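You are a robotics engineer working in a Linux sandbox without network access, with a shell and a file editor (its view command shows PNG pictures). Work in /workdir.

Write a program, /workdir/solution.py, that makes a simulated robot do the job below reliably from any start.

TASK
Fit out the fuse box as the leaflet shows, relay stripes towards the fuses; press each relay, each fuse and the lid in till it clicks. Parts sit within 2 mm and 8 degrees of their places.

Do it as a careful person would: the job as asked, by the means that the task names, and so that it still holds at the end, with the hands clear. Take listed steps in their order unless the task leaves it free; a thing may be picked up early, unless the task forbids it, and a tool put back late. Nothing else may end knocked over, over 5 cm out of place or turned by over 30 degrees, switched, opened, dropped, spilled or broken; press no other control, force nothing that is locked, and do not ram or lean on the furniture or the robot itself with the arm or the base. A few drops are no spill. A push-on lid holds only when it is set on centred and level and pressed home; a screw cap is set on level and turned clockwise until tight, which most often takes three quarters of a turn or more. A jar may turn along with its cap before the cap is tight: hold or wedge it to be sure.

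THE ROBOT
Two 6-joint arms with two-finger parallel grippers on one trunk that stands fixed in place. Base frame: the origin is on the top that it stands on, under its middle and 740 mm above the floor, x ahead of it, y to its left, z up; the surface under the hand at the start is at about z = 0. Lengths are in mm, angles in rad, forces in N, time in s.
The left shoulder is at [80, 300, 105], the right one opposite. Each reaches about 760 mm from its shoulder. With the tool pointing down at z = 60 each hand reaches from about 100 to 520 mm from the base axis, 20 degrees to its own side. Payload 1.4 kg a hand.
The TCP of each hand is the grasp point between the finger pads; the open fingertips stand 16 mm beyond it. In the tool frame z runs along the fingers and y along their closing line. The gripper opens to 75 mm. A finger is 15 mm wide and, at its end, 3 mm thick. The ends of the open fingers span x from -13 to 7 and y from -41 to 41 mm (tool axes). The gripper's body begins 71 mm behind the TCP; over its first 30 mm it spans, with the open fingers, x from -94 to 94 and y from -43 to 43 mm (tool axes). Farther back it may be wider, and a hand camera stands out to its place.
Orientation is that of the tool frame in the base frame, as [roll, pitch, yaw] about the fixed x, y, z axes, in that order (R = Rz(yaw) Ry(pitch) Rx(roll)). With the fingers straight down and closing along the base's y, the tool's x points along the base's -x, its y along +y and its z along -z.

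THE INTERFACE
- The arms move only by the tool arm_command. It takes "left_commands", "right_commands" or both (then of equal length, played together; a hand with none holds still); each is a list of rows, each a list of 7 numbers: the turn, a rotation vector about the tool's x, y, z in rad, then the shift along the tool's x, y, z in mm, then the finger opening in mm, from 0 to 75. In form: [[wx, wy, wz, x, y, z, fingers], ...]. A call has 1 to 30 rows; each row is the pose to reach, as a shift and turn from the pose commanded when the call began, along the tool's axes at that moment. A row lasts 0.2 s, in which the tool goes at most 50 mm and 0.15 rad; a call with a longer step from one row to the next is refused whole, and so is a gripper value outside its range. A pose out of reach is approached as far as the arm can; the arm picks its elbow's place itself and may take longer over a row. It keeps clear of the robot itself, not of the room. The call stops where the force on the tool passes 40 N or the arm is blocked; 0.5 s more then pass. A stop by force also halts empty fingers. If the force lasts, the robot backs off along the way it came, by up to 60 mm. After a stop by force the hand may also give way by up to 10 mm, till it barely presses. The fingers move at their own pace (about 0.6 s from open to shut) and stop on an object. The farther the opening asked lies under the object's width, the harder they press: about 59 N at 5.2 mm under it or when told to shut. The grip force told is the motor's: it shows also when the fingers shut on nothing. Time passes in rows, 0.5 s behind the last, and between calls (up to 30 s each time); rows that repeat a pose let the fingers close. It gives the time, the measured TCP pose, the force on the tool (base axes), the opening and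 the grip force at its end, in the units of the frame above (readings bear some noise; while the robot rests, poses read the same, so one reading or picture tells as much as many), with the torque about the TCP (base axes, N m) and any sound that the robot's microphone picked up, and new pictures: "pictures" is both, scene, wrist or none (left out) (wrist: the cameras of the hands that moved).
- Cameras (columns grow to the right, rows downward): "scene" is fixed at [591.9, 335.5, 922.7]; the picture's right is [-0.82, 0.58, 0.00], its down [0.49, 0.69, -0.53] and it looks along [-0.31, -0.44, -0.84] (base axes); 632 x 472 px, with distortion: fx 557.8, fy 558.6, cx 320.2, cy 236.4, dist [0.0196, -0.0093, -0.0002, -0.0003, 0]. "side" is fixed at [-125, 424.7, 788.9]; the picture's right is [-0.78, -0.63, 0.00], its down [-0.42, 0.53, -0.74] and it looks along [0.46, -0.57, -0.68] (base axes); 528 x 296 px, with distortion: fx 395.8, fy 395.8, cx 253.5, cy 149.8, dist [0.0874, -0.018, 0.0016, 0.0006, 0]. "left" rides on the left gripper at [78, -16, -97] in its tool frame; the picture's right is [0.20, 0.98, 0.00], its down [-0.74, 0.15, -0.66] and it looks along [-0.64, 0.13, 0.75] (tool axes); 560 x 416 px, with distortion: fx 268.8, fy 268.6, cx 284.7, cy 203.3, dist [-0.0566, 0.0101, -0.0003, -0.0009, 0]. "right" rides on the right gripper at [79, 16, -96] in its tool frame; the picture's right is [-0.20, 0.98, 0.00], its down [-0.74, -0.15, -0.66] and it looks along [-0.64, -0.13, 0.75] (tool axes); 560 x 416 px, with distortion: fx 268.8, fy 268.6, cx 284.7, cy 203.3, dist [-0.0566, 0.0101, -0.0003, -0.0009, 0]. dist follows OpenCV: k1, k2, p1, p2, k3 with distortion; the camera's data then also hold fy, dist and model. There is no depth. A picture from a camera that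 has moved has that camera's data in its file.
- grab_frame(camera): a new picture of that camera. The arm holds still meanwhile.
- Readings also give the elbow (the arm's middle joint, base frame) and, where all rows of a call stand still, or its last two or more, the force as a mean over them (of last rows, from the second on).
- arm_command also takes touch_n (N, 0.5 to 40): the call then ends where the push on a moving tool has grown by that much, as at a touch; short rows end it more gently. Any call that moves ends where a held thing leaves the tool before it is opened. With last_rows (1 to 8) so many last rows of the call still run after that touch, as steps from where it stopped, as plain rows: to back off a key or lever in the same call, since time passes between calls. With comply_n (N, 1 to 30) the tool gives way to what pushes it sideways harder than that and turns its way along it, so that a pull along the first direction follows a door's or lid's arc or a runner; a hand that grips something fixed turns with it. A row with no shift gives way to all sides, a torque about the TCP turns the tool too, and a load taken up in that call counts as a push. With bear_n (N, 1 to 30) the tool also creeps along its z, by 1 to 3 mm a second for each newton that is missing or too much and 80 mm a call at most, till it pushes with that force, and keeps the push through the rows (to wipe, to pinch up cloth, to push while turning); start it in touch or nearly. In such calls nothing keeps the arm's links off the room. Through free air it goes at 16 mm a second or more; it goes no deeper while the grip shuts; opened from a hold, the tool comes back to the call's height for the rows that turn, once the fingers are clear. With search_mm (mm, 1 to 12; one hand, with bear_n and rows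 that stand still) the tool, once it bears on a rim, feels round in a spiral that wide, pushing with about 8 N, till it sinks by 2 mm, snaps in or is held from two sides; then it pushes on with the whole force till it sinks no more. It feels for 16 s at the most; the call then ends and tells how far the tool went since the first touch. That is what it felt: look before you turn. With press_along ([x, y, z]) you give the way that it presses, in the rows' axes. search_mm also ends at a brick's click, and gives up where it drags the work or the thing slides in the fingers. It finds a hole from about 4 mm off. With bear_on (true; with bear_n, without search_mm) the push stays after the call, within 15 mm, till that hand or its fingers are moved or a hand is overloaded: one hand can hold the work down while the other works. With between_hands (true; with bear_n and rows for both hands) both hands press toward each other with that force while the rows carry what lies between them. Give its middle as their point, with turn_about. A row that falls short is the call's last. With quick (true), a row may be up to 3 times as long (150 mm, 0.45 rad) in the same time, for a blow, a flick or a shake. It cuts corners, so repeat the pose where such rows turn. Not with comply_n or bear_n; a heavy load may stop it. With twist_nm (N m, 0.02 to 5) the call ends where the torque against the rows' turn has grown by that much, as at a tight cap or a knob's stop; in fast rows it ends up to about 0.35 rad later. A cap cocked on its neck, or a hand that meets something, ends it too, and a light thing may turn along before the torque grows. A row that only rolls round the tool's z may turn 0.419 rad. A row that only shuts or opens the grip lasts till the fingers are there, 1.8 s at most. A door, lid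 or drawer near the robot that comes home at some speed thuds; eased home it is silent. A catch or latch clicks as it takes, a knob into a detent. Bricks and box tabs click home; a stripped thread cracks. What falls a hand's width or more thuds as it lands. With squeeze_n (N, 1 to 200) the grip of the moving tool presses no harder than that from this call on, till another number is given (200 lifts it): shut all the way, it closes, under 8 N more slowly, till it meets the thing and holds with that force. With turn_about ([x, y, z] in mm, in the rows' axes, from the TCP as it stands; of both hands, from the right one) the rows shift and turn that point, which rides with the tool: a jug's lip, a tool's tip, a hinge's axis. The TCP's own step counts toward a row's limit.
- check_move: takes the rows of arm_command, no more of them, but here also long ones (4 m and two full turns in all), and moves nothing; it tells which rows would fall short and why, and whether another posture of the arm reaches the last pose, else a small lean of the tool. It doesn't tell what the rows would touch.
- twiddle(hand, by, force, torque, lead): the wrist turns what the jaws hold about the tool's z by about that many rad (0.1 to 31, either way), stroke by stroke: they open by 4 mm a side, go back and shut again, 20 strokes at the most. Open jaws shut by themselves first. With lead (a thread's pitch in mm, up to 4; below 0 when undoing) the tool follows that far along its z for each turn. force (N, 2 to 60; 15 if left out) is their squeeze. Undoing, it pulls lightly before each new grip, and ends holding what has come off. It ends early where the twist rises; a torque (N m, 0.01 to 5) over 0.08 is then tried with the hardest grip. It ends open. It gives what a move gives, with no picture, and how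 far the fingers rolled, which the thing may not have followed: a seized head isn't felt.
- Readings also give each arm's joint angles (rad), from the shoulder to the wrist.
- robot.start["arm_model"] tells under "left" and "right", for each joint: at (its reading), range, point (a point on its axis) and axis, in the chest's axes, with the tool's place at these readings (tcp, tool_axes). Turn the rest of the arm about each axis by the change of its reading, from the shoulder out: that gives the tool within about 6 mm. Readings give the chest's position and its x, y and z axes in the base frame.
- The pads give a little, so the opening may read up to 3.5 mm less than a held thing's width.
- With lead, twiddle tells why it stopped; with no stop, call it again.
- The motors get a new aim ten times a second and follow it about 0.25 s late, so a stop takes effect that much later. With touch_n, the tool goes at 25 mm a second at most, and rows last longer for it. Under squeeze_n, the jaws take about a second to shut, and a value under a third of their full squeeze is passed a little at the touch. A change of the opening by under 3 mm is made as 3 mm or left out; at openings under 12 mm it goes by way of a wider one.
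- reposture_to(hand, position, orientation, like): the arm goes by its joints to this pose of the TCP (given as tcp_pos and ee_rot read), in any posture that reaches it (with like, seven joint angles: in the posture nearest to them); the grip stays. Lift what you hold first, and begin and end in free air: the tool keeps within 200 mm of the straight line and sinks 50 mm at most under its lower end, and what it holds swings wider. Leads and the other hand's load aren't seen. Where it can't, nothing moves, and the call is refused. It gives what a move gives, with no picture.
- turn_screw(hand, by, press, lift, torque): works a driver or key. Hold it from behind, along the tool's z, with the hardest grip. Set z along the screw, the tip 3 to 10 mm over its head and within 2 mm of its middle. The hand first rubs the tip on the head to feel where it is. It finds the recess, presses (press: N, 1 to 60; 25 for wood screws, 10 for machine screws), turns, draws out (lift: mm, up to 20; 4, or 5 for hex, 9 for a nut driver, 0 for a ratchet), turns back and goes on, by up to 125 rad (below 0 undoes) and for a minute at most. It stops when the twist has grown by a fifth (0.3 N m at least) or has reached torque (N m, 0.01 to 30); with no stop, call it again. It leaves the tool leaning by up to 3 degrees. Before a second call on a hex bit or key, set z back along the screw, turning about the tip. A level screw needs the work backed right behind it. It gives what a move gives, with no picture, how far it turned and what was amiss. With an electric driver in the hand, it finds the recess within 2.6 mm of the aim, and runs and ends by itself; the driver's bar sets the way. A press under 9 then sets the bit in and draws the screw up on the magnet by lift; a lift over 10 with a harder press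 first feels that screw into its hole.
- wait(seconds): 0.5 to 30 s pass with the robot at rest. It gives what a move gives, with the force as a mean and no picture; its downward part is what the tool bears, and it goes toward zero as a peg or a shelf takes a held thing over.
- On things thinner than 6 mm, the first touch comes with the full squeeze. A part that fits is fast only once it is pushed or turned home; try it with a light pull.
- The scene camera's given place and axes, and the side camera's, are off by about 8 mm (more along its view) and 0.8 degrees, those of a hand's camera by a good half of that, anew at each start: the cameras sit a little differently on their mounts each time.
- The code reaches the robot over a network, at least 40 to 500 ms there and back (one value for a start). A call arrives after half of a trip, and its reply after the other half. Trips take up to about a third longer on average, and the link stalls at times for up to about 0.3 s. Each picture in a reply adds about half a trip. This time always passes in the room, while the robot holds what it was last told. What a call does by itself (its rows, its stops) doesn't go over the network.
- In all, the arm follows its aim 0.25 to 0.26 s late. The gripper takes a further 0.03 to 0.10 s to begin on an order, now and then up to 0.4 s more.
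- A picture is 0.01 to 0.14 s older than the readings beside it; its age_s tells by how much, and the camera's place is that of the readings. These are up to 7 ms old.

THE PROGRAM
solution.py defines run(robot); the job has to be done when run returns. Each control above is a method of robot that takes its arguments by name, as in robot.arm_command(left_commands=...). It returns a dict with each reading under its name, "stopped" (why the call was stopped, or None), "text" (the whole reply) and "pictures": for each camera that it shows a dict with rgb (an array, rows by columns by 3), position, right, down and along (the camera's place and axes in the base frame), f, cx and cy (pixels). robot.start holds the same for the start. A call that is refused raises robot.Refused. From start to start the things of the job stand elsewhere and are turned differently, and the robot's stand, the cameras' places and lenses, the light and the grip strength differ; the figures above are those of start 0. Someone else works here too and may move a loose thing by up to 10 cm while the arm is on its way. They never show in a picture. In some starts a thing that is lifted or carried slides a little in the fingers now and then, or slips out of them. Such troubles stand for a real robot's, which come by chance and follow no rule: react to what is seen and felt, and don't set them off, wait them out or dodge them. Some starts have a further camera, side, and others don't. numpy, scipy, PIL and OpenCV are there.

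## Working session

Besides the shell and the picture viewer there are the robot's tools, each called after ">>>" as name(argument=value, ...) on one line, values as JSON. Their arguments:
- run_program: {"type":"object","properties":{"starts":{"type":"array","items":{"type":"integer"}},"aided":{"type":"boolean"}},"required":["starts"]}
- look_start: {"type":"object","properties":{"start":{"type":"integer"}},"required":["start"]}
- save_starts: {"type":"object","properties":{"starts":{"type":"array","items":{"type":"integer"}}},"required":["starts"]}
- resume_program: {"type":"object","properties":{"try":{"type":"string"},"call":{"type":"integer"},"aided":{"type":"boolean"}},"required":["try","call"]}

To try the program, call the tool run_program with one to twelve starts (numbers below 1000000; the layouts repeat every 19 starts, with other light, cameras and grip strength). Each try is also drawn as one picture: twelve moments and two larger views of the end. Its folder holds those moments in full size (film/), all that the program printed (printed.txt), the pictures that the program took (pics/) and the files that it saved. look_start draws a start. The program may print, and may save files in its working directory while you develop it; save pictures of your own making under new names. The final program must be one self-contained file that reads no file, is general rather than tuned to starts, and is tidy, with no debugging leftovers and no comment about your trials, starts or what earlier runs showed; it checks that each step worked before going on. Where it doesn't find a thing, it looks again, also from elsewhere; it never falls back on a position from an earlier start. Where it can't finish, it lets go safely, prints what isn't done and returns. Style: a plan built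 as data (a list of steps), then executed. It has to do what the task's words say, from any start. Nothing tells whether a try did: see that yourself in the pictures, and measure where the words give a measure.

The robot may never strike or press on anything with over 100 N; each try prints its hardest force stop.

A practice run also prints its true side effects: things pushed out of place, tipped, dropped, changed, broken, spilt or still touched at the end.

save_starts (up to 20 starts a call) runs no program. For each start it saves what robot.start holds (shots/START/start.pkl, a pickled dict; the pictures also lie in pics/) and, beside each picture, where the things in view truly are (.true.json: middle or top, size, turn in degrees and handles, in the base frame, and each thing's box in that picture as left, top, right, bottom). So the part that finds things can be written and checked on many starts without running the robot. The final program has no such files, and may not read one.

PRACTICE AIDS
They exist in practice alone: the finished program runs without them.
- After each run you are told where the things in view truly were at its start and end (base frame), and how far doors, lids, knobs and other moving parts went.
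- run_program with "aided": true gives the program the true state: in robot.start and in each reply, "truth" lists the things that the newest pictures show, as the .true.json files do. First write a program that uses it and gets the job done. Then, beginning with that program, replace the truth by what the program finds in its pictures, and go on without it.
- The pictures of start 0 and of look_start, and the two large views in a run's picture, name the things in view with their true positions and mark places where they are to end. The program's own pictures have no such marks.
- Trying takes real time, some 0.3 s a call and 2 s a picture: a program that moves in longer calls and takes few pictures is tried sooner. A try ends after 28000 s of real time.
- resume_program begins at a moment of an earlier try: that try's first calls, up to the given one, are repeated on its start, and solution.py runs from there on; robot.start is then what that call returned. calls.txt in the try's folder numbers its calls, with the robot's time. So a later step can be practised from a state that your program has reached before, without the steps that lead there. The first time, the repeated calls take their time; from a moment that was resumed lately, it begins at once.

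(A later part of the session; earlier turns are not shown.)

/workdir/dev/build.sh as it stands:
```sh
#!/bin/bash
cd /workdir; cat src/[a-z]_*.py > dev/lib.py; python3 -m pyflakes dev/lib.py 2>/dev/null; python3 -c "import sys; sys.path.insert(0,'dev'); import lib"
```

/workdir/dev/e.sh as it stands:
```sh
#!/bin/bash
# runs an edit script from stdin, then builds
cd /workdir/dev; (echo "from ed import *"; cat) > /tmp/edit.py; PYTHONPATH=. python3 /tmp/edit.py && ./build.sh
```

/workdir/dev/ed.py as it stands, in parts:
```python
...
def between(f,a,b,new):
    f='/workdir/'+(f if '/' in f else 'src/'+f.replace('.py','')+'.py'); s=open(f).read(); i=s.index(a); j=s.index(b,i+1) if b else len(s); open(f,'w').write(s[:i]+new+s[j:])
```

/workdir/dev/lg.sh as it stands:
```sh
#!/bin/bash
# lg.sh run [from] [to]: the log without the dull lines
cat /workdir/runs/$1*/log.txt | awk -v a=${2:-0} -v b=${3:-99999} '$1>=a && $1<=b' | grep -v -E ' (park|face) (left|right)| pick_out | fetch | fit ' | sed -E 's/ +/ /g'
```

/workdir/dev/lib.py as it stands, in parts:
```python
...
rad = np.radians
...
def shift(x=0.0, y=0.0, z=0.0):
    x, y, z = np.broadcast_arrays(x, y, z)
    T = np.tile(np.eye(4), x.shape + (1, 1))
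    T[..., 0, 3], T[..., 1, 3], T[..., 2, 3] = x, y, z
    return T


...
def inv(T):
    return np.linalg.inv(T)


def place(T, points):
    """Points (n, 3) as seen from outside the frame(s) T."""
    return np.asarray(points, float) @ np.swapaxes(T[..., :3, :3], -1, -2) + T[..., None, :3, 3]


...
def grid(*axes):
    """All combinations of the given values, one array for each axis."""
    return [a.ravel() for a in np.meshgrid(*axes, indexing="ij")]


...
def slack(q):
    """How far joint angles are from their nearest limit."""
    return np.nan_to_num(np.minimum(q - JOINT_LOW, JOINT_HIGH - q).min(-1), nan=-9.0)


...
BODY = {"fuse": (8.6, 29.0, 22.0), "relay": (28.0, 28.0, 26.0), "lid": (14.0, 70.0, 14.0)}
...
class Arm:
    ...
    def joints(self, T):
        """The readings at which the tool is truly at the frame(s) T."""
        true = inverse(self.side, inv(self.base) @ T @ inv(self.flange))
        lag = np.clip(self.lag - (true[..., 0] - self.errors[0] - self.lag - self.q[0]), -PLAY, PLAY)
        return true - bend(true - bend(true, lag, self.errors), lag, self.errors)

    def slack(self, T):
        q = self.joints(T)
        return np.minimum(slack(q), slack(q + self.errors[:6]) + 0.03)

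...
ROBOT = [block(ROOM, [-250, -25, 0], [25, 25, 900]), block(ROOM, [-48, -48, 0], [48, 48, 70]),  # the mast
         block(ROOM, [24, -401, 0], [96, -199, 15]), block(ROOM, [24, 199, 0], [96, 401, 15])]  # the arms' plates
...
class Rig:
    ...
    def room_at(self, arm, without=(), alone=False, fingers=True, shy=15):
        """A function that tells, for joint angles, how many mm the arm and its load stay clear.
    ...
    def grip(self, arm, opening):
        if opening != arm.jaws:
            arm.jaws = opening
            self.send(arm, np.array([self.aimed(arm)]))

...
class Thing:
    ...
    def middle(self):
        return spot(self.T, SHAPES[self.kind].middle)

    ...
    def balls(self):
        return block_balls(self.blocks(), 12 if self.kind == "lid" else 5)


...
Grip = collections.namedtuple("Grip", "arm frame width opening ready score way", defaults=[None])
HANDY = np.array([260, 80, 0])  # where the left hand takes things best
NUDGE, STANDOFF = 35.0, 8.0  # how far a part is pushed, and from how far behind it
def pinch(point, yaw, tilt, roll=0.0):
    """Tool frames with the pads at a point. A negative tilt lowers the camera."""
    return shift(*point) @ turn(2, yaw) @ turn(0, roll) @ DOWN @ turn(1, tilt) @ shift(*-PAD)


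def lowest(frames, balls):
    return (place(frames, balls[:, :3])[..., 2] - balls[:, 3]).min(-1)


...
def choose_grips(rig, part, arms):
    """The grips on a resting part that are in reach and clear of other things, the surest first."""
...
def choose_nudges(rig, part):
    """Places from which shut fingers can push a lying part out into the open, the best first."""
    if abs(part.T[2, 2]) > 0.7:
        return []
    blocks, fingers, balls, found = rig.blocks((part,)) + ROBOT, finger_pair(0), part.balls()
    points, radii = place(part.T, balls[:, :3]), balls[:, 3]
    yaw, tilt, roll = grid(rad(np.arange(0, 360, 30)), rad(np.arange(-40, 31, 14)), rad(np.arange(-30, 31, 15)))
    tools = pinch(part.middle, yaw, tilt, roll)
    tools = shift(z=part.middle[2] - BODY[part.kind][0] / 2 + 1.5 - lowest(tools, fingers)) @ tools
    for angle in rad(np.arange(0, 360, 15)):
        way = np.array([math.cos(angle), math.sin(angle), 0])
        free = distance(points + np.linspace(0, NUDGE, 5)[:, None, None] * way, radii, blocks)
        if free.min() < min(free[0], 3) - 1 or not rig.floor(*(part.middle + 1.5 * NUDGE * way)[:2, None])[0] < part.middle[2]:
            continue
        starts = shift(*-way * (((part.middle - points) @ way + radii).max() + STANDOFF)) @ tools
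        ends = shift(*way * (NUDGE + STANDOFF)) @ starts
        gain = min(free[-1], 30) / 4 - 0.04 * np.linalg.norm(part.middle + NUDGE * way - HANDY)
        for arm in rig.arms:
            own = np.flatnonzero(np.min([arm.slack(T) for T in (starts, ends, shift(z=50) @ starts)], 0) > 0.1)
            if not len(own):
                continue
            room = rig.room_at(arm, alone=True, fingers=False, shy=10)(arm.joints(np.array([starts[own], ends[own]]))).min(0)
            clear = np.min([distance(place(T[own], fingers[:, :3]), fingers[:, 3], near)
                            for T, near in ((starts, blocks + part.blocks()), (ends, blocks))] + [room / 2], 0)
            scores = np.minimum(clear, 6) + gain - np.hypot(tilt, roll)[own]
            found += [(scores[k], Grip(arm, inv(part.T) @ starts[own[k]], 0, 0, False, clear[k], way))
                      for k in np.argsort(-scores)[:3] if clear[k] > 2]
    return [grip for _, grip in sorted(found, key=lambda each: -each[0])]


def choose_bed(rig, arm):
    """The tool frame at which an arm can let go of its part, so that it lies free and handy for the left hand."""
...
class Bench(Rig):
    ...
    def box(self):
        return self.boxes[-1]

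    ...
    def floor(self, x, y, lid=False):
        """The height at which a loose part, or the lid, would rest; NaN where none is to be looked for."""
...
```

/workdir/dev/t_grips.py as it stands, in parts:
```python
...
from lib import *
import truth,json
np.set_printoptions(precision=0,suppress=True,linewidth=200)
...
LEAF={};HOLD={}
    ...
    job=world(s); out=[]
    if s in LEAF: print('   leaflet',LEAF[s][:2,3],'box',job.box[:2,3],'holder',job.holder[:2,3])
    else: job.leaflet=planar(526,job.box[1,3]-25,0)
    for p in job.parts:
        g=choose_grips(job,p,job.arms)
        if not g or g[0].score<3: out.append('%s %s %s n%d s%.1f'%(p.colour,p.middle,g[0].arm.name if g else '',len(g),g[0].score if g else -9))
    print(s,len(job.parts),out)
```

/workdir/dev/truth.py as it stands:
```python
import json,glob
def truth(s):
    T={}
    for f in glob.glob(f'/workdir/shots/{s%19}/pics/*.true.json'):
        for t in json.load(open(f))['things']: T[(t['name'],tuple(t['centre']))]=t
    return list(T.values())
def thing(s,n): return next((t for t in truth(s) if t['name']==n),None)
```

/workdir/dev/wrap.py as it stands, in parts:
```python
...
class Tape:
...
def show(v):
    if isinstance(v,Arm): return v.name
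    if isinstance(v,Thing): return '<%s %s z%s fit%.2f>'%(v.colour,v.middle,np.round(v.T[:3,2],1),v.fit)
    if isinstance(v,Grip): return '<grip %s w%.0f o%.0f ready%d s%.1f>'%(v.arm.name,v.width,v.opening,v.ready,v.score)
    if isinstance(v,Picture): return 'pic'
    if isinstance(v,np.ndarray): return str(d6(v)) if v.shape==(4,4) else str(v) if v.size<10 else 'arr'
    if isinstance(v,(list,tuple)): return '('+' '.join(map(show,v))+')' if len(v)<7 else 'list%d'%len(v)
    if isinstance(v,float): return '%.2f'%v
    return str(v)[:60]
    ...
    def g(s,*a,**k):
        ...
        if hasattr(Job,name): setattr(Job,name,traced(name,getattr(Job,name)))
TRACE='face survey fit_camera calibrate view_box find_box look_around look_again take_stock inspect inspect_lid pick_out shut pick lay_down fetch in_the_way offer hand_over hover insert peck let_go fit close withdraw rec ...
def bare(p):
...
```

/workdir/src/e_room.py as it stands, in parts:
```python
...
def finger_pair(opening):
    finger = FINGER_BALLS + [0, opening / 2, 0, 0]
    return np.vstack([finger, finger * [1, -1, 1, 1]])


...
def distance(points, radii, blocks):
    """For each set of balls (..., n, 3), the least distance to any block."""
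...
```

```bash
cd /workdir; dev/e.sh <<'E'
sub('h_plan','points, radii = place(part.T, balls[:, :3]), balls[:, 3]','points, radii = balls[:, :3], balls[:, 3]')
sub('dev/t_grips.py','''        if not g or g[0].score<3: out.append('%s %s %s n%d s%.1f'%(p.colour,p.middle,g[0].arm.name if g else '',len(g),g[0].score if g else -9))
''','''        if not g or g[0].score<1.5:
            c=time.process_time(); N=choose_nudges(job,p); c=time.process_time()-c; after=''
            if N:
                T=p.T; p.T=shift(*NUDGE*N[0].way)@T; h=choose_grips(job,p,job.arms); p.T=T; after='%s way %s clear %.1f -> %.1f'%(N[0].arm.name,N[0].way[:2]*10,N[0].score,h[0].score if h else -9)
            out.append('\\n      %s %s %s n%d s%.1f | %d %s cpu %.1f'%(p.colour,p.middle,g[0].arm.name if g else '',len(g),g[0].score if g else -9,len(N),after,c))
''')
sub('dev/t_grips.py','import truth,json','import truth,json,time')
sub('dev/t_grips.py','len(job.parts),out)','len(job.parts),*out)')
sub('dev/t_grips.py',"if s in LEAF: print('   leaflet',LEAF[s][:2,3],'box',job.box[:2,3],'holder',job.holder[:2,3])\n    else: job","if s not in LEAF: job")
sub('dev/wrap.py','shut pick lay_down','shut nudge pick lay_down')
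sub('dev/wrap.py',"v.ready,v.score)","v.ready,v.score)+('' if v.way is None else str(v.way))")
E
python3 dev/t_grips.py
```

```text
Traceback (most recent call last):
  File "/workdir/dev/t_grips.py", line 36, in <module>
    c=time.process_time(); N=choose_nudges(job,p); c=time.process_time()-c; after=''
                             ~~~~~~~~~~~~~^^^^^^^
  File "/workdir/dev/lib.py", line 1440, in choose_nudges
    blocks, fingers, balls, found = rig.blocks((part,)) + ROBOT, finger_pair(0), part.balls()
    ^^^^^^^^^^^^^^^^^^^^^^^^^^^^^
ValueError: not enough values to unpack (expected 4, got 3)
```

```bash
cd /workdir; dev/e.sh <<'E'
sub('h_plan','finger_pair(0), part.balls()','finger_pair(0), part.balls(), []')
E
python3 dev/t_grips.py
```

```text
0 12 
      green [500.  66.   4.] left n12 s0.7 | 11 left way [ 3. 10.] clear 2.8 -> 4.0 cpu 0.6 
      teal [277. 200.  14.] left n43 s-0.0 | 9 right way [10.  0.] clear 3.4 -> -0.4 cpu 1.0
1 11 
      red [125. 229.   4.] right n3 s0.2 | 16 right way [7. 7.] clear 4.5 -> -4.0 cpu 0.8 
      green [535.  85.   4.] left n6 s1.3 | 7 left way [10.  3.] clear 3.3 -> -9.0 cpu 0.5
2 12
3 12 
      blue [176. 379.   4.] left n60 s1.2 | 59 left way [  3. -10.] clear 5.5 -> 5.7 cpu 1.4
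4 12 
      green [102.  23.   4.] left n84 s1.1 | 58 left way [ 3. 10.] clear 3.7 -> 4.1 cpu 2.1
5 12 
      yellow [220. 198.   4.]  n0 s-9.0 | 2 left way [-10.   0.] clear 2.0 -> 5.4 cpu 0.6
6 12
7 12 
      red [585. 124.   4.]  n0 s-9.0 | 27 left way [10.  0.] clear 2.5 -> -9.0 cpu 0.5
8 12 
      blue [469. -64.   4.] right n15 s1.0 | 7 right way [ -0. -10.] clear 2.4 -> 1.0 cpu 0.6
9 12 
      yellow [325.  28.   4.]  n0 s-9.0 | 0  cpu 0.7 
      green [568. 130.   4.]  n0 s-9.0 | 15 left way [-10.   3.] clear 4.8 -> 5.6 cpu 0.4
10 12 
      yellow [ 80. -10.   4.] right n24 s0.1 | 5 right way [ 0. 10.] clear 2.2 -> 2.5 cpu 1.6 
      teal [448. 258.  14.] left n1 s-1.4 | 5 left way [-10.   0.] clear 5.2 -> -1.4 cpu 0.5
11 12
12 12
13 12
14 12
15 12
16 12
17 12
18 12
```

```bash
cd /workdir; dev/e.sh <<'E'
between('h_plan','def choose_nudges(','def choose_bed(','''def grip_ease(rig, part, T):
    """How well a part could be taken if it lay at the frame T."""
    T, part.T = part.T, T
    scores = [grip.score for grip in choose_grips(rig, part, rig.arms)]
    away = np.linalg.norm(part.middle - HANDY)
    part.T = T
    return max(scores, default=-4) - 0.02 * away


def choose_nudges(rig, part):
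    """Places from which shut fingers can push a lying part to where it is easier to take, the best first."""
    if abs(part.T[2, 2]) > 0.7:
        return []
    blocks, fingers, found = rig.blocks((part,)) + ROBOT, finger_pair(0), []
    points, radii, ease = part.balls()[:, :3], part.balls()[:, 3], grip_ease(rig, part, part.T)
    yaw, tilt, roll = grid(rad(np.arange(0, 360, 20)), rad(np.arange(-45, 36, 10)), rad(np.arange(-40, 41, 20)))
    tools = pinch(part.middle, yaw, tilt, roll)
    tools = shift(z=part.middle[2] - BODY[part.kind][0] / 2 + 1.5 - lowest(tools, fingers)) @ tools
    for angle in rad(np.arange(0, 360, 15)):
        way = np.array([math.cos(angle), math.sin(angle), 0])
        free = distance(points + np.linspace(0, NUDGE, 5)[:, None, None] * way, radii, blocks)
        if free.min() < min(free[0], 2) - 2 or not rig.floor(*(part.middle + NUDGE * way)[:2, None])[0] < part.middle[2]:
            continue
        gain = grip_ease(rig, part, shift(*NUDGE * way) @ part.T) - ease
        starts = shift(*-way * (((part.middle - points) @ way + radii).max() + STANDOFF)) @ tools
        ends = shift(*way * (NUDGE + STANDOFF)) @ starts
        for arm in rig.arms:
            own = np.flatnonzero(np.min([arm.slack(T) for T in (starts, ends, shift(z=50) @ starts)], 0) > 0.1)
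            if gain < 0.3 or not len(own):
                continue
            room = rig.room_at(arm, alone=True, fingers=False, shy=10)(arm.joints(np.array([starts[own], ends[own]]))).min(0)
            clear = np.min([distance(place(T[own], fingers[:, :3]), fingers[:, 3], near)
                            for T, near in ((starts, blocks + part.blocks()), (ends, blocks))] + [room / 2], 0)
            scores = np.minimum(clear, 6) + 0.7 * gain - np.hypot(tilt, roll)[own]
            found += [(scores[k], Grip(arm, inv(part.T) @ starts[own[k]], 0, 0, False, clear[k], way))
                      for k in np.argsort(-scores)[:3] if clear[k] > 2]
    return [grip for _, grip in sorted(found, key=lambda each: -each[0])]


''')
E
python3 dev/t_grips.py | grep cpu; dev/lg.sh 032_start26 | grep -E 'pick <red' | cut -c1-140;  dev/lg.sh 032_start28 653 700| grep -E 'pick <' | cut -c1-140
```

```text
      green [500.  66.   4.] left n12 s0.7 | 10 left way [ 3. 10.] clear 3.6 -> 4.0 cpu 1.8 
      teal [277. 200.  14.] left n43 s-0.0 | 4 left way [-10.   0.] clear 3.1 -> 5.1 cpu 3.1
      red [125. 229.   4.] right n3 s0.2 | 1 left way [ -0. -10.] clear 2.3 -> 4.1 cpu 1.8 
      green [535.  85.   4.] left n6 s1.3 | 0  cpu 1.4
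      blue [176. 379.   4.] left n60 s1.2 | 26 left way [ 5. -9.] clear 6.6 -> 6.0 cpu 2.8
      green [102.  23.   4.] left n84 s1.1 | 44 left way [ 0. 10.] clear 5.1 -> 3.5 cpu 5.9
      yellow [220. 198.   4.]  n0 s-9.0 | 0  cpu 1.9
      red [585. 124.   4.]  n0 s-9.0 | 8 left way [10.  3.] clear 2.6 -> -0.7 cpu 1.4
      blue [469. -64.   4.] right n15 s1.0 | 3 right way [-7.  7.] clear 2.1 -> 5.8 cpu 1.1
      yellow [325.  28.   4.]  n0 s-9.0 | 0  cpu 2.2 
      green [568. 130.   4.]  n0 s-9.0 | 6 left way [-10.   3.] clear 4.4 -> 5.6 cpu 1.3
      yellow [ 80. -10.   4.] right n24 s0.1 | 4 left way [ 0. 10.] clear 2.2 -> 2.5 cpu 4.7 
      teal [448. 258.  14.] left n1 s-1.4 | 7 left way [9. 5.] clear 2.7 -> 6.4 cpu 1.8
 338 755.5 pick <red [126.8 53.8 4.3] z[ 0.2 1. -0. ] fit0.76> <grip left w29 o43 ready1 s5.4>
 733 1566.1 pick <red [585.2 123.8 4.3] z[-0.3 -0.9 -0. ] fit1.00> <grip left w34 o48 ready0 s2.5>
 750 1602.8 pick <red [199.7 -17.3 4.3] z[-0.9 -0.5 -0. ] fit0.74> <grip left w29 o43 ready1 s7.0>
 777 1654.8 pick <red [177. -18.1 4.3] z[-0.9 -0.5 0. ] fit0.97> <grip left w29 o43 ready1 s7.0>
 670 1454.5 pick <yellow [323.5 29.3 4.3] z[-1. 0.1 -0. ] fit0.94> <grip left w34 o48 ready0 s4.7>
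 687 1488.8 pick <yellow [153.6 92. 4.3] z[-0.5 -0.8 -0. ] fit0.91> <grip left w29 o43 ready1 s6.5>
```

```bash
cd /workdir; sort -k2 -n /tmp/mem.log | tail -3; sort -k3 -n /tmp/mem.log | tail -2; free -m; ps aux | grep -c mem.log; df -h /workdir | tail -1; du -sh runs; cat solution.py
```

```text
17:27:23 2756 3.58 420560 17
17:28:23 2820 8.22 422700 17
17:27:53 2888 7.77 437468 17
17:27:53 2888 7.77 437468 17
17:28:23 2820 8.22 422700 17
               total        used        free      shared  buff/cache   available
Mem:            3984         367        3386          13         477        3617
Swap:              0           0           0
1
/dev/vda        252G  6.2G   76G   8% /
4.5G	runs
import sys
sys.path.insert(0,'/workdir/dev')
import wrap
def run(robot): wrap.main(robot,tries=4)
```

>>> run_program(starts=[29,30,31,32,33,34,35,36,37], aided=true)

```text
start 29: the program ran to its end; ended at 1683 s after 870 calls; force stops 0; side effects: none; picture: runs/033_start29/film.png
truly, at the start (base frame, mm): fuse box middle [310.0, -140.0, 25.0], turned -90.0 degrees; red fuse middle [510.0, 111.0, 4.0], turned -101.0 degrees; yellow fuse middle [65.0, 141.0, 4.0], turned -64.0 degrees; green fuse middle [457.0, -70.0, 4.0], turned 12.0 degrees; blue fuse middle [352.0, 274.0, 4.0], turned 158.0 degrees; yellow fuse middle [83.0, -5.0, 4.0], turned 64.0 degrees; orange fuse middle [324.0, 162.0, 24.0], turned 90.0 degrees; green fuse middle [324.0, 117.0, 24.0], turned 90.0 degrees; red fuse middle [200.0, 11.0, 4.0], turned -3.0 degrees; grey relay middle [387.0, 172.0, 28.0], turned 90.0 degrees; white relay middle [387.0, 108.0, 28.0], turned 90.0 degrees; grey relay middle [504.0, 237.0, 14.0], turned 65.0 degrees; teal relay middle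 [452.0, 254.0, 14.0], turned -44.0 degrees; clear lid middle [319.0, -465.0, 40.0], turned -52.0 degrees; lid board middle [330.0, -427.0, 5.0], turned -80.0 degrees; fuse and relay board middle [354.0, 140.0, 10.0], turned -90.0 degrees
truly, at the end (base frame, mm): fuse box middle [310.0, -140.0, 25.0], turned -90.0 degrees; red fuse middle [283.0, -249.0, 55.0], turned 90.0 degrees; yellow fuse middle [283.0, -63.0, 55.0], turned 90.0 degrees; green fuse middle [283.0, -94.0, 55.0], turned -90.0 degrees; blue fuse middle [283.0, -125.0, 55.0], turned 90.0 degrees; yellow fuse middle [283.0, -156.0, 55.0], turned 90.0 degrees; orange fuse middle [283.0, -187.0, 55.0], turned -90.0 degrees; green fuse middle [283.0, -218.0, 55.0], turned 90.0 degrees; red fuse middle [283.0, -32.0, 54.0], turned 90.0 degrees; grey relay middle [340.0, -171.0, 58.0], turned 89.0 degrees; white relay middle [340.0, -109.0, 58.0], turned 90.0 degrees; grey relay middle [340.0, -47.0, 58.0], turned 90.0 degrees; teal relay middle [340.0, -233.0, 58.0], turned 90.0 degrees; clear lid middle [310.0, -140.0, 71.0], turned 90.0 degrees; lid board middle [330.0, -427.0, 5.0], turned -80.0 degrees; red plug middle [257.0, 472.0, 8.0], turned 0.0 degrees
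reached 15 call 870 t 1683 cpu 131

start 30: the program ran to its end; ended at 1595 s after 792 calls; force stops 0; side effects: none; picture: runs/033_start30/film.png
truly, at the start (base frame, mm): fuse box middle [308.0, -114.0, 25.0], turned -27.0 degrees; red fuse middle [611.0, 184.0, 4.0], turned 97.0 degrees; yellow fuse middle [202.0, 65.0, 4.0], turned 82.0 degrees; green fuse middle [466.0, 317.0, 4.0], turned 92.0 degrees; blue fuse middle [92.0, 142.0, 4.0], turned -8.0 degrees; yellow fuse middle [566.0, 238.0, 4.0], turned -168.0 degrees; orange fuse middle [324.0, 162.0, 24.0], turned 90.0 degrees; green fuse middle [324.0, 117.0, 24.0], turned 90.0 degrees; red fuse middle [415.0, 293.0, 4.0], turned -111.0 degrees; grey relay middle [387.0, 172.0, 28.0], turned 90.0 degrees; white relay middle [387.0, 108.0, 28.0], turned 90.0 degrees; grey relay middle [496.0, 159.0, 14.0], turned -80.0 degrees; teal relay middle [530.0, 104.0, 14.0], turned -51.0 degrees; clear lid middle [321.0, -425.0, 40.0], turned 135.0 degrees; lid board middle [354.0, -424.0, 5.0], turned -80.0 degrees; fuse and relay board middle [354.0, 140.0, 10.0], turned -90.0 degrees
truly, at the end (base frame, mm): fuse box middle [308.0, -114.0, 25.0], turned -27.0 degrees; red fuse middle [392.0, -188.0, 55.0], turned 153.0 degrees; yellow fuse middle [309.0, -145.0, 55.0], turned 153.0 degrees; green fuse middle [254.0, -117.0, 55.0], turned 153.0 degrees; blue fuse middle [282.0, -131.0, 55.0], turned 153.0 degrees; yellow fuse middle [227.0, -103.0, 54.0], turned -27.0 degrees; orange fuse middle [337.0, -159.0, 55.0], turned 153.0 degrees; green fuse middle [364.0, -174.0, 55.0], turned -27.0 degrees; red fuse middle [199.0, -88.0, 55.0], turned 153.0 degrees; grey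 relay middle [239.0, -45.0, 58.0], turned 153.0 degrees; white relay middle [294.0, -73.0, 58.0], turned 153.0 degrees; grey relay middle [349.0, -102.0, 58.0], turned 152.0 degrees; teal relay middle [404.0, -130.0, 58.0], turned 152.0 degrees; clear lid middle [308.0, -114.0, 71.0], turned 153.0 degrees; lid board middle [354.0, -424.0, 5.0], turned -80.0 degrees; red plug middle [257.0, 472.0, 8.0], turned 0.0 degrees
reached 15 call 792 t 1595 cpu 90

start 31: the program ran to its end; ended at 1819 s after 851 calls; force stops 0; side effects: none; picture: runs/033_start31/film.png
truly, at the start (base frame, mm): fuse box middle [288.0, -168.0, 25.0], turned -163.0 degrees; red fuse middle [457.0, 280.0, 4.0], turned -51.0 degrees; yellow fuse middle [255.0, -15.0, 4.0], turned -142.0 degrees; green fuse middle [387.0, 284.0, 4.0], turned -154.0 degrees; blue fuse middle [390.0, 10.0, 4.0], turned -112.0 degrees; yellow fuse middle [323.0, 1.0, 4.0], turned 24.0 degrees; orange fuse middle [324.0, 162.0, 24.0], turned 90.0 degrees; green fuse middle [324.0, 117.0, 24.0], turned 90.0 degrees; red fuse middle [146.0, -9.0, 4.0], turned 135.0 degrees; grey relay middle [387.0, 172.0, 28.0], turned 90.0 degrees; white relay middle [387.0, 108.0, 28.0], turned 90.0 degrees; grey relay middle [514.0, 107.0, 14.0], turned 55.0 degrees; teal relay middle [259.0, 301.0, 14.0], turned -170.0 degrees; clear lid middle [319.0, -451.0, 40.0], turned 50.0 degrees; lid board middle [360.0, -424.0, 5.0], turned -94.0 degrees; fuse and relay board middle [354.0, 140.0, 10.0], turned -90.0 degrees
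truly, at the end (base frame, mm): fuse box middle [288.0, -168.0, 25.0], turned -163.0 degrees; red fuse middle [384.0, -111.0, 54.0], turned 17.0 degrees; yellow fuse middle [355.0, -120.0, 55.0], turned 17.0 degrees; green fuse middle [325.0, -129.0, 55.0], turned -163.0 degrees; blue fuse middle [295.0, -138.0, 54.0], turned 17.0 degrees; yellow fuse middle [265.0, -147.0, 55.0], turned 17.0 degrees; orange fuse middle [236.0, -156.0, 55.0], turned 17.0 degrees; green fuse middle [206.0, -165.0, 55.0], turned -163.0 degrees; red fuse middle [176.0, -173.0, 55.0], turned -163.0 degrees; grey relay middle [386.0, -170.0, 58.0], turned 17.0 degrees; white relay middle [326.0, -188.0, 58.0], turned 17.0 degrees; grey relay middle [267.0, -206.0, 58.0], turned 16.0 degrees; teal relay middle [207.0, -223.0, 58.0], turned 17.0 degrees; clear lid middle [288.0, -168.0, 71.0], turned 17.0 degrees; lid board middle [360.0, -424.0, 5.0], turned -94.0 degrees; red plug middle [257.0, 472.0, 8.0], turned 0.0 degrees
relay 2, white: no free way
reached 15 call 851 t 1819 cpu 124

start 32: the program ran to its end; ended at 2251 s after 1171 calls; force stops 0; side effects: none; picture: runs/033_start32/film.png
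truly, at the start (base frame, mm): fuse box middle [341.0, -75.0, 25.0], turned -90.0 degrees; red fuse middle [128.0, 5.0, 4.0], turned -54.0 degrees; yellow fuse middle [233.0, -159.0, 4.0], turned 40.0 degrees; green fuse middle [222.0, -85.0, 4.0], turned -40.0 degrees; blue fuse middle [190.0, 105.0, 4.0], turned 126.0 degrees; yellow fuse middle [146.0, 286.0, 4.0], turned -162.0 degrees; orange fuse middle [324.0, 212.0, 24.0], turned 90.0 degrees; green fuse middle [324.0, 167.0, 24.0], turned 90.0 degrees; red fuse middle [412.0, 384.0, 4.0], turned -64.0 degrees; grey relay middle [387.0, 222.0, 28.0], turned 90.0 degrees; white relay middle [387.0, 158.0, 28.0], turned 90.0 degrees; grey relay middle [500.0, 188.0, 14.0], turned -172.0 degrees; teal relay middle [288.0, 331.0, 14.0], turned 154.0 degrees; clear lid middle [351.0, -390.0, 40.0], turned 13.0 degrees; fuse and relay board middle [354.0, 190.0, 10.0], turned -90.0 degrees; lid board middle [346.0, -413.0, 5.0], turned -74.0 degrees
truly, at the end (base frame, mm): fuse box middle [341.0, -75.0, 25.0], turned -90.0 degrees; red fuse middle [315.0, -184.0, 55.0], turned -90.0 degrees; yellow fuse middle [313.0, 2.0, 55.0], turned 90.0 degrees; green fuse middle [313.0, -29.0, 55.0], turned -90.0 degrees; blue fuse middle [314.0, -60.0, 55.0], turned 90.0 degrees; yellow fuse middle [314.0, -91.0, 55.0], turned 90.0 degrees; orange fuse middle [314.0, -122.0, 55.0], turned 90.0 degrees; green fuse middle [314.0, -153.0, 55.0], turned -90.0 degrees; red fuse middle [313.0, 33.0, 55.0], turned -90.0 degrees; grey relay middle [371.0, -106.0, 58.0], turned 90.0 degrees; white relay middle [371.0, -44.0, 58.0], turned 90.0 degrees; grey relay middle [370.0, 18.0, 58.0], turned 90.0 degrees; teal relay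 middle [372.0, -168.0, 58.0], turned 90.0 degrees; clear lid middle [341.0, -75.0, 71.0], turned 91.0 degrees; lid board middle [346.0, -413.0, 5.0], turned -74.0 degrees; red plug middle [257.0, 522.0, 8.0], turned 0.0 degrees
relay 4, teal: the relay's stripe can't be made out
relay 4, teal: the relay's stripe can't be made out
fuse 4, blue: the blue fuse is no longer where it was
fuse 5, yellow: the yellow fuse is no longer where it was
fuse 5, yellow: the yellow fuse doesn't come to lie handily
reached 15 call 1171 t 2251 cpu 170

start 33: the program ran to its end; ended at 1752 s after 858 calls; force stops 1, the hardest at 40 N; side effects: none; picture: runs/033_start33/film.png
truly, at the start (base frame, mm): fuse box middle [336.0, -155.0, 25.0], turned 14.0 degrees; red fuse middle [272.0, -13.0, 4.0], turned -162.0 degrees; yellow fuse middle [434.0, 282.0, 4.0], turned -75.0 degrees; green fuse middle [500.0, 158.0, 4.0], turned 89.0 degrees; blue fuse middle [158.0, 223.0, 4.0], turned -116.0 degrees; yellow fuse middle [587.0, 231.0, 4.0], turned -125.0 degrees; orange fuse middle [314.0, 160.0, 24.0], turned 89.0 degrees; green fuse middle [314.0, 115.0, 24.0], turned 89.0 degrees; red fuse middle [315.0, 288.0, 4.0], turned -171.0 degrees; grey relay middle [377.0, 169.0, 28.0], turned 89.0 degrees; white relay middle [377.0, 105.0, 28.0], turned 89.0 degrees; grey relay middle [547.0, 126.0, 14.0], turned -60.0 degrees; teal relay middle [448.0, -8.0, 14.0], turned -159.0 degrees; clear lid middle [382.0, -424.0, 40.0], turned 70.0 degrees; lid board middle [312.0, -390.0, 5.0], turned -98.0 degrees; fuse and relay board middle [344.0, 138.0, 10.0], turned -91.0 degrees
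truly, at the end (base frame, mm): fuse box middle [336.0, -155.0, 25.0], turned 14.0 degrees; red fuse middle [237.0, -207.0, 55.0], turned 14.0 degrees; yellow fuse middle [267.0, -200.0, 55.0], turned 14.0 degrees; green fuse middle [297.0, -192.0, 55.0], turned -166.0 degrees; blue fuse middle [327.0, -185.0, 55.0], turned 14.0 degrees; yellow fuse middle [357.0, -178.0, 54.0], turned -166.0 degrees; orange fuse middle [388.0, -170.0, 55.0], turned 14.0 degrees; green fuse middle [418.0, -163.0, 54.0], turned 14.0 degrees; red fuse middle [448.0, -156.0, 54.0], turned -166.0 degrees; grey relay middle [239.0, -148.0, 58.0], turned -166.0 degrees; white relay middle [299.0, -133.0, 58.0], turned -166.0 degrees; grey relay middle [359.0, -119.0, 58.0], turned -166.0 degrees; teal relay middle [419.0, -104.0, 58.0], turned -167.0 degrees; clear lid middle [336.0, -155.0, 71.0], turned -167.0 degrees; red plug middle [257.0, 472.0, 8.0], turned 0.0 degrees; lid board middle [312.0, -390.0, 5.0], turned -98.0 degrees
reached 15 call 858 t 1752 cpu 92

start 34: the program ran to its end; ended at 1599 s after 842 calls; force stops 0; side effects: none; picture: runs/033_start34/film.png
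truly, at the start (base frame, mm): fuse box middle [281.0, -98.0, 25.0], turned -6.0 degrees; red fuse middle [550.0, 258.0, 4.0], turned 85.0 degrees; yellow fuse middle [98.0, 65.0, 4.0], turned -78.0 degrees; green fuse middle [126.0, 215.0, 4.0], turned 121.0 degrees; blue fuse middle [277.0, 357.0, 4.0], turned 147.0 degrees; yellow fuse middle [288.0, 17.0, 4.0], turned 125.0 degrees; orange fuse middle [324.0, 162.0, 24.0], turned 90.0 degrees; red fuse middle [276.0, 302.0, 4.0], turned 12.0 degrees; grey relay middle [387.0, 172.0, 28.0], turned 90.0 degrees; white relay middle [387.0, 108.0, 28.0], turned 90.0 degrees; grey relay middle [498.0, 83.0, 14.0], turned 101.0 degrees; teal relay middle [417.0, 266.0, 14.0], turned -18.0 degrees; clear lid middle [334.0, -430.0, 40.0], turned 65.0 degrees; fuse and relay board middle [354.0, 140.0, 10.0], turned -90.0 degrees; lid board middle [377.0, -462.0, 5.0], turned -91.0 degrees; red plug middle [257.0, 472.0, 8.0], turned 0.0 degrees
truly, at the end (base frame, mm): fuse box middle [281.0, -98.0, 25.0], turned -6.0 degrees; red fuse middle [386.0, -136.0, 55.0], turned -6.0 degrees; yellow fuse middle [201.0, -117.0, 54.0], turned 174.0 degrees; green fuse middle [355.0, -133.0, 55.0], turned 174.0 degrees; blue fuse middle [263.0, -124.0, 55.0], turned -6.0 degrees; yellow fuse middle [294.0, -127.0, 55.0], turned -6.0 degrees; orange fuse middle [325.0, -130.0, 54.0], turned 174.0 degrees; green fuse middle [232.0, -120.0, 55.0], turned -6.0 degrees; red fuse middle [170.0, -114.0, 55.0], turned -6.0 degrees; grey relay middle [192.0, -59.0, 58.0], turned 174.0 degrees; white relay middle [253.0, -65.0, 58.0], turned 174.0 degrees; grey relay middle [315.0, -71.0, 58.0], turned 174.0 degrees; teal relay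 middle [377.0, -78.0, 58.0], turned 174.0 degrees; clear lid middle [281.0, -98.0, 71.0], turned -6.0 degrees; red plug middle [257.0, 472.0, 8.0], turned 0.0 degrees; red plug middle [292.0, 507.0, 8.0], turned 0.0 degrees
reached 15 call 842 t 1599 cpu 100

start 35: the program ran to its end; ended at 1856 s after 944 calls; force stops 0; side effects: none; picture: runs/033_start35/film.png
truly, at the start (base frame, mm): fuse box middle [260.0, -40.0, 25.0], turned -90.0 degrees; red fuse middle [77.0, 61.0, 4.0], turned -56.0 degrees; yellow fuse middle [351.0, 395.0, 4.0], turned 61.0 degrees; green fuse middle [408.0, 17.0, 4.0], turned -21.0 degrees; blue fuse middle [138.0, 50.0, 4.0], turned -106.0 degrees; yellow fuse middle [460.0, 279.0, 4.0], turned 50.0 degrees; orange fuse middle [274.0, 262.0, 24.0], turned 90.0 degrees; green fuse middle [274.0, 217.0, 24.0], turned 90.0 degrees; red fuse middle [402.0, -97.0, 4.0], turned -31.0 degrees; grey relay middle [337.0, 272.0, 28.0], turned 90.0 degrees; white relay middle [337.0, 208.0, 28.0], turned 90.0 degrees; grey relay middle [467.0, 229.0, 14.0], turned -12.0 degrees; teal relay middle [454.0, 331.0, 14.0], turned -16.0 degrees; clear lid middle [271.0, -337.0, 40.0], turned -5.0 degrees; fuse and relay board middle [304.0, 240.0, 10.0], turned -90.0 degrees; lid board middle [271.0, -337.0, 5.0], turned -95.0 degrees
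truly, at the end (base frame, mm): fuse box middle [260.0, -40.0, 25.0], turned -90.0 degrees; red fuse middle [233.0, -149.0, 55.0], turned 90.0 degrees; yellow fuse middle [233.0, 37.0, 55.0], turned 90.0 degrees; green fuse middle [233.0, 6.0, 55.0], turned 90.0 degrees; blue fuse middle [233.0, -25.0, 55.0], turned 90.0 degrees; yellow fuse middle [233.0, -56.0, 55.0], turned 90.0 degrees; orange fuse middle [233.0, -87.0, 55.0], turned 90.0 degrees; green fuse middle [233.0, -118.0, 55.0], turned 90.0 degrees; red fuse middle [233.0, 68.0, 55.0], turned 90.0 degrees; grey relay middle [290.0, 53.0, 58.0], turned 90.0 degrees; white relay middle [290.0, -9.0, 58.0], turned 90.0 degrees; grey relay middle [290.0, -71.0, 58.0], turned 90.0 degrees; teal relay middle [290.0, -133.0, 58.0], turned 90.0 degrees; clear lid middle [260.0, -40.0, 71.0], turned 90.0 degrees; lid board middle [271.0, -337.0, 5.0], turned -95.0 degrees; red plug middle [207.0, 572.0, 8.0], turned 0.0 degrees
reached 15 call 944 t 1856 cpu 132

start 36: the program ran to its end; ended at 1658 s after 779 calls; force stops 0; side effects: none; picture: runs/033_start36/film.png
truly, at the start (base frame, mm): fuse box middle [347.0, -121.0, 25.0], turned -163.0 degrees; red fuse middle [262.0, 76.0, 4.0], turned 97.0 degrees; yellow fuse middle [444.0, 46.0, 4.0], turned 100.0 degrees; green fuse middle [118.0, 28.0, 4.0], turned 48.0 degrees; blue fuse middle [554.0, 182.0, 4.0], turned 135.0 degrees; yellow fuse middle [426.0, 353.0, 4.0], turned 15.0 degrees; orange fuse middle [324.0, 213.0, 24.0], turned 90.0 degrees; green fuse middle [324.0, 168.0, 24.0], turned 90.0 degrees; red fuse middle [307.0, 20.0, 4.0], turned -94.0 degrees; grey relay middle [387.0, 222.0, 28.0], turned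 90.0 degrees; white relay middle [387.0, 158.0, 28.0], turned 90.0 degrees; grey relay middle [532.0, 264.0, 14.0], turned 134.0 degrees; teal relay middle [217.0, 124.0, 14.0], turned 94.0 degrees; clear lid middle [339.0, -408.0, 40.0], turned -95.0 degrees; lid board middle [345.0, -362.0, 5.0], turned -95.0 degrees; fuse and relay board middle [355.0, 190.0, 10.0], turned -90.0 degrees
truly, at the end (base frame, mm): fuse box middle [347.0, -121.0, 25.0], turned -163.0 degrees; red fuse middle [235.0, -126.0, 55.0], turned 17.0 degrees; yellow fuse middle [324.0, -100.0, 55.0], turned -163.0 degrees; green fuse middle [384.0, -82.0, 55.0], turned -163.0 degrees; blue fuse middle [354.0, -91.0, 55.0], turned -163.0 degrees; yellow fuse middle [414.0, -73.0, 55.0], turned -163.0 degrees; orange fuse middle [295.0, -109.0, 55.0], turned 17.0 degrees; green fuse middle [265.0, -117.0, 55.0], turned 17.0 degrees; red fuse middle [443.0, -64.0, 55.0], turned 17.0 degrees; grey relay middle [326.0, -159.0, 58.0], turned 16.0 degrees; white relay middle [385.0, -141.0, 58.0], turned 17.0 degrees; grey relay middle [445.0, -123.0, 58.0], turned 16.0 degrees; teal relay middle [266.0, -176.0, 58.0], turned 17.0 degrees; clear lid middle [347.0, -121.0, 71.0], turned 17.0 degrees; lid board middle [345.0, -362.0, 5.0], turned -95.0 degrees; red plug middle [257.0, 522.0, 8.0], turned 0.0 degrees
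relay 1, grey: the grey relay is no longer where it was
reached 15 call 779 t 1658 cpu 112

start 37: the program ran to its end; ended at 1627 s after 852 calls; force stops 1, the hardest at 40 N; side effects: none; picture: runs/033_start37/film.png
truly, at the start (base frame, mm): fuse box middle [270.0, -60.0, 25.0], turned -40.0 degrees; red fuse middle [188.0, 407.0, 4.0], turned -156.0 degrees; yellow fuse middle [585.0, 248.0, 4.0], turned 152.0 degrees; green fuse middle [463.0, 39.0, 4.0], turned 66.0 degrees; blue fuse middle [261.0, 391.0, 4.0], turned -135.0 degrees; yellow fuse middle [412.0, 364.0, 4.0], turned -53.0 degrees; orange fuse middle [324.0, 262.0, 24.0], turned 90.0 degrees; green fuse middle [324.0, 217.0, 24.0], turned 90.0 degrees; red fuse middle [480.0, 106.0, 4.0], turned -81.0 degrees; grey relay middle [387.0, 272.0, 28.0], turned 90.0 degrees; white relay middle [387.0, 208.0, 28.0], turned 90.0 degrees; grey relay middle [394.0, 119.0, 14.0], turned 173.0 degrees; teal relay middle [497.0, 322.0, 14.0], turned 84.0 degrees; clear lid middle [311.0, -355.0, 40.0], turned 155.0 degrees; lid board middle [355.0, -308.0, 5.0], turned -88.0 degrees; fuse and relay board middle [354.0, 240.0, 10.0], turned -90.0 degrees
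truly, at the end (base frame, mm): fuse box middle [270.0, -60.0, 25.0], turned -40.0 degrees; red fuse middle [336.0, -150.0, 55.0], turned 140.0 degrees; yellow fuse middle [193.0, -31.0, 55.0], turned 140.0 degrees; green fuse middle [217.0, -51.0, 55.0], turned 140.0 degrees; blue fuse middle [241.0, -71.0, 55.0], turned 140.0 degrees; yellow fuse middle [264.0, -91.0, 55.0], turned 140.0 degrees; orange fuse middle [288.0, -111.0, 55.0], turned 140.0 degrees; green fuse middle [312.0, -131.0, 55.0], turned 140.0 degrees; red fuse middle [169.0, -11.0, 55.0], turned -40.0 degrees; grey relay middle [313.0, -57.0, 58.0], turned 140.0 degrees; white relay middle [266.0, -17.0, 58.0], turned 140.0 degrees; grey relay middle [218.0, 23.0, 58.0], turned 139.0 degrees; teal relay middle [361.0, -97.0, 58.0], turned 140.0 degrees; clear lid middle [311.0, -355.0, 40.0], turned 155.0 degrees; lid board middle [355.0, -308.0, 5.0], turned -88.0 degrees; red plug middle [257.0, 572.0, 8.0], turned 0.0 degrees
lid: no place to look from
lid: no place to look from
lid: no place to look from
lid: no place to look from
GAVE UP at 13 lid call 850
```

```bash
cd /workdir; sort -k2 -n /tmp/mem2.log | tail -1; ls runs/033_start37; for x in "37 stopped:.[^N]" "33 stopped:.[^N]" "31 no.free.way" "36 no.longer"; do set -- $x; echo "--- $1"; dev/lg.sh 033_start$1 | grep -v 'no place' | grep -B7 -A5 "$2" | cut -c1-175; done; dev/lg.sh 033_start37 835 | cut -c1-150 | head -20
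```

```text
18:34:53 2805 10.37
calls.txt
d
film
film.png
log.txt
o
pics
printed.txt
solution.py
tape.pkl
--- 37
 218 441.7 held white moved [ 0. -0. -0. 0.1 -0. 0.1] share 0.86 at [267.5 -17.9 73.3] true white relay [266. -18. 69.]
 218 441.7 felt [ 1.2 -0.8 0. ] mouth moved [ 1. 1.5 -0.9]
 218 441.7 peck right [ 0.1 0. -40.2 267.1 -16.5 60.3] [0. 0.]
 219 443.1 at [ 2.8 -1.1 2.7] deg [-0.2 -0. -0.3] F [-0.5 -0.8 -1.8]
 220 447.7 at [-0.5 -0.4 -2.3] deg [ 0.1 0.1 -0. ] F [0.6 1.1 2.3]
 221 449.7 at [-1. -1.2 -6.2] deg [-0.4 0. -0. ] F [-0.7 0.5 7.2]
 222 451.7 at [-1. -2.1 -8.5] deg [-0. 0. 0.1] F [-0.1 0.2 13.4]
 223 452.9 !! arm_command stopped: stopped in row 3 (right hand): the force on the tool passed its limit at 40 N (the readings are from after the stop); the commanded pose is 
 223 452.9 at [ -0.9 -0.5 -11.1] deg [-0.1 -0. 0.1] F [-0.1 1.3 1.2]
 224 455.0 at [ -1.1 -0.6 -11.1] deg [-0.1 0. 0.1] F [3.2 4.2 5.3]
 225 457.0 at [ -1.1 -0.7 -11.4] deg [-0.1 0. 0.1] F [-1.2 -1.7 1.2]
 225 457.0 let_go right [ 0. 0. 0. -31. 30. 0.]
 228 460.4 === STEP 3 relay 3, grey
--- 33
 643 1338.4 held yellow moved [-0. 0. 0. -0.1 0. -0.1] share 0.57 at [ 358.6 -178.4 74.9] true yellow fuse [ 359. -178. 67.]
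 643 1338.4 felt [0.8 0.7 0. ] mouth moved [ 0. -0.2 0.1]
 643 1338.4 peck right [ 0.2 -0. 13. 358. -179.2 63.9] [-0. 0.8]
 644 1340.1 at [-0.7 -2.9 1.3] deg [ 0.1 0.4 -0.5] F [-0.8 0.5 -1.1]
 645 1344.8 at [ 0. 1.4 -0.4] deg [ 0.1 -0.1 0.1] F [1.9 0. 3.4]
 646 1346.9 at [-1.1 0.9 -6.6] deg [-0.1 0.7 0.4] F [0.9 1.1 5.1]
 647 1349.0 at [-1. 0.4 -9.2] deg [-0.2 0.3 0.3] F [ 0.9 0.5 12.6]
 648 1350.4 !! arm_command stopped: stopped in row 4 (right hand): the force on the tool passed its limit at 40 N (the readings are from after the stop); the commanded pose is
 648 1350.4 at [ -0.4 1.2 -12.5] deg [0. 0.2 0.3] F [ 0.1 -0.1 1. ]
 649 1352.5 at [ -0.5 1.1 -12.7] deg [0. 0. 0.2] F [-0.3 -0.1 2.5]
 650 1354.6 at [ -0.6 0.7 -12.7] deg [-0.1 -0.1 0.1] F [-0.1 -0.1 2.4]
 650 1354.6 let_go right [ 0. 0. 0. 15.5 -27. 0. ]
 653 1358.2 === STEP 10 fuse 6, orange
--- 31
 174 406.7 follow moved [-0.5 -0. 0. 0. 0.1 -0.7] <white [194.4 -64.3 14. ] z[ 0.9 0.5 -0. ] fit0.82> true white relay [190. -67. 14.]
 176 415.1 shut left <white [194.4 -64.3 14. ] z[ 0.9 0.5 -0. ] fit0.82> [-109.4 -30.9 -109.4 183.3 -71.1 14. ] 28.00
 179 418.3 held white moved [ 0. 0. -0. 0.6 -0.2 0.5] share 0.79 at [194.6 -62.7 66.5] true white relay [190. -66. 68.]
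 179 418.3 hand_over [ 0. 0. 0. -31. 30. 0.]
 179 418.3 offer [ 0. 0. 0. -31. 30. 0.]
 182 426.4 held white moved [-0. -0. 0. -0.1 0.6 -0.1] share 0.70 at [225. -61.8 69.4] true white relay [227. -61. 67.]
 186 434.6 offered moved [ 0. -0. 0. 0.5 2.4 -3.6] share 0.76 [-0.64, -0.54, 0.54, -0.58]
 187 436.2 TROUBLE no free way
 187 436.2 recover
 187 436.2 lay_down left
 195 461.3 inspect <white [152.9 91.7 14. ] z[-0. 1. 0.] fit1.00>
 198 466.9 -> <white [150.8 91. 14. ] z[ 0. 1. -0.] fit0.79>
 198 466.9 -> <white [150.8 91. 14. ] z[ 0. 1. -0.] fit0.79>
--- 36
 92 206.1 part <black [ 338.8 -411.2 64. ] z[0. 0. 1.] fit1.00>
 93 227.4 === STEP 1 relay 1, grey
 93 227.4 inspect <grey [535.9 262. 14. ] z[ 0.7 -0.7 0. ] fit0.54>
 98 237.3 -> <grey [535.8 256.5 14. ] z[ 0.7 -0.7 -0. ] fit0.78>
 98 237.3 -> <grey [535.8 256.5 14. ] z[ 0.7 -0.7 -0. ] fit0.78>
 99 240.0 pick <grey [535.8 256.5 14. ] z[ 0.7 -0.7 -0. ] fit0.78> <grip left w28 o42 ready1 s6.0>
 101 245.1 follow moved [-0. -0. -0. -0. -0. 0.] <grey [535.8 256.5 14. ] z[ 0.7 -0.7 -0. ] fit0.78> true grey relay [574. 226. 14.]
 101 245.1 TROUBLE the grey relay is no longer where it was
 101 245.1 recover
 101 245.1 inspect <grey [535.8 256.5 14. ] z[ 0.7 -0.7 -0. ] fit0.78>
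 106 261.6 inspect <grey [579.2 220.9 13. ] z[-0. 0. -1.] fit0.65>
 108 266.4 -> <grey [577.6 219.1 14. ] z[ 0.7 -0.8 0. ] fit0.66>
 108 266.4 -> <grey [577.6 219.1 14. ] z[ 0.7 -0.8 0. ] fit0.66>
 842 1609.2 find_box right
 844 1614.3 view_box right pic 8
 844 1614.3 -> True
 844 1614.3 take_stock list22
 844 1614.3 TROUBLE no place to look from
 844 1614.3 recover
 844 1614.3 close
 844 1614.3 find_box right
 846 1619.1 view_box right pic 8
 846 1619.1 -> True
 846 1619.1 inspect_lid
 846 1619.1 TROUBLE no place to look from
 846 1619.1 recover
 846 1619.1 close
 846 1619.1 find_box right
 848 1621.3 view_box right pic 8
 848 1621.3 -> True
 848 1621.3 inspect_lid
 848 1621.3 TROUBLE no place to look from
 848 1621.3 recover
```

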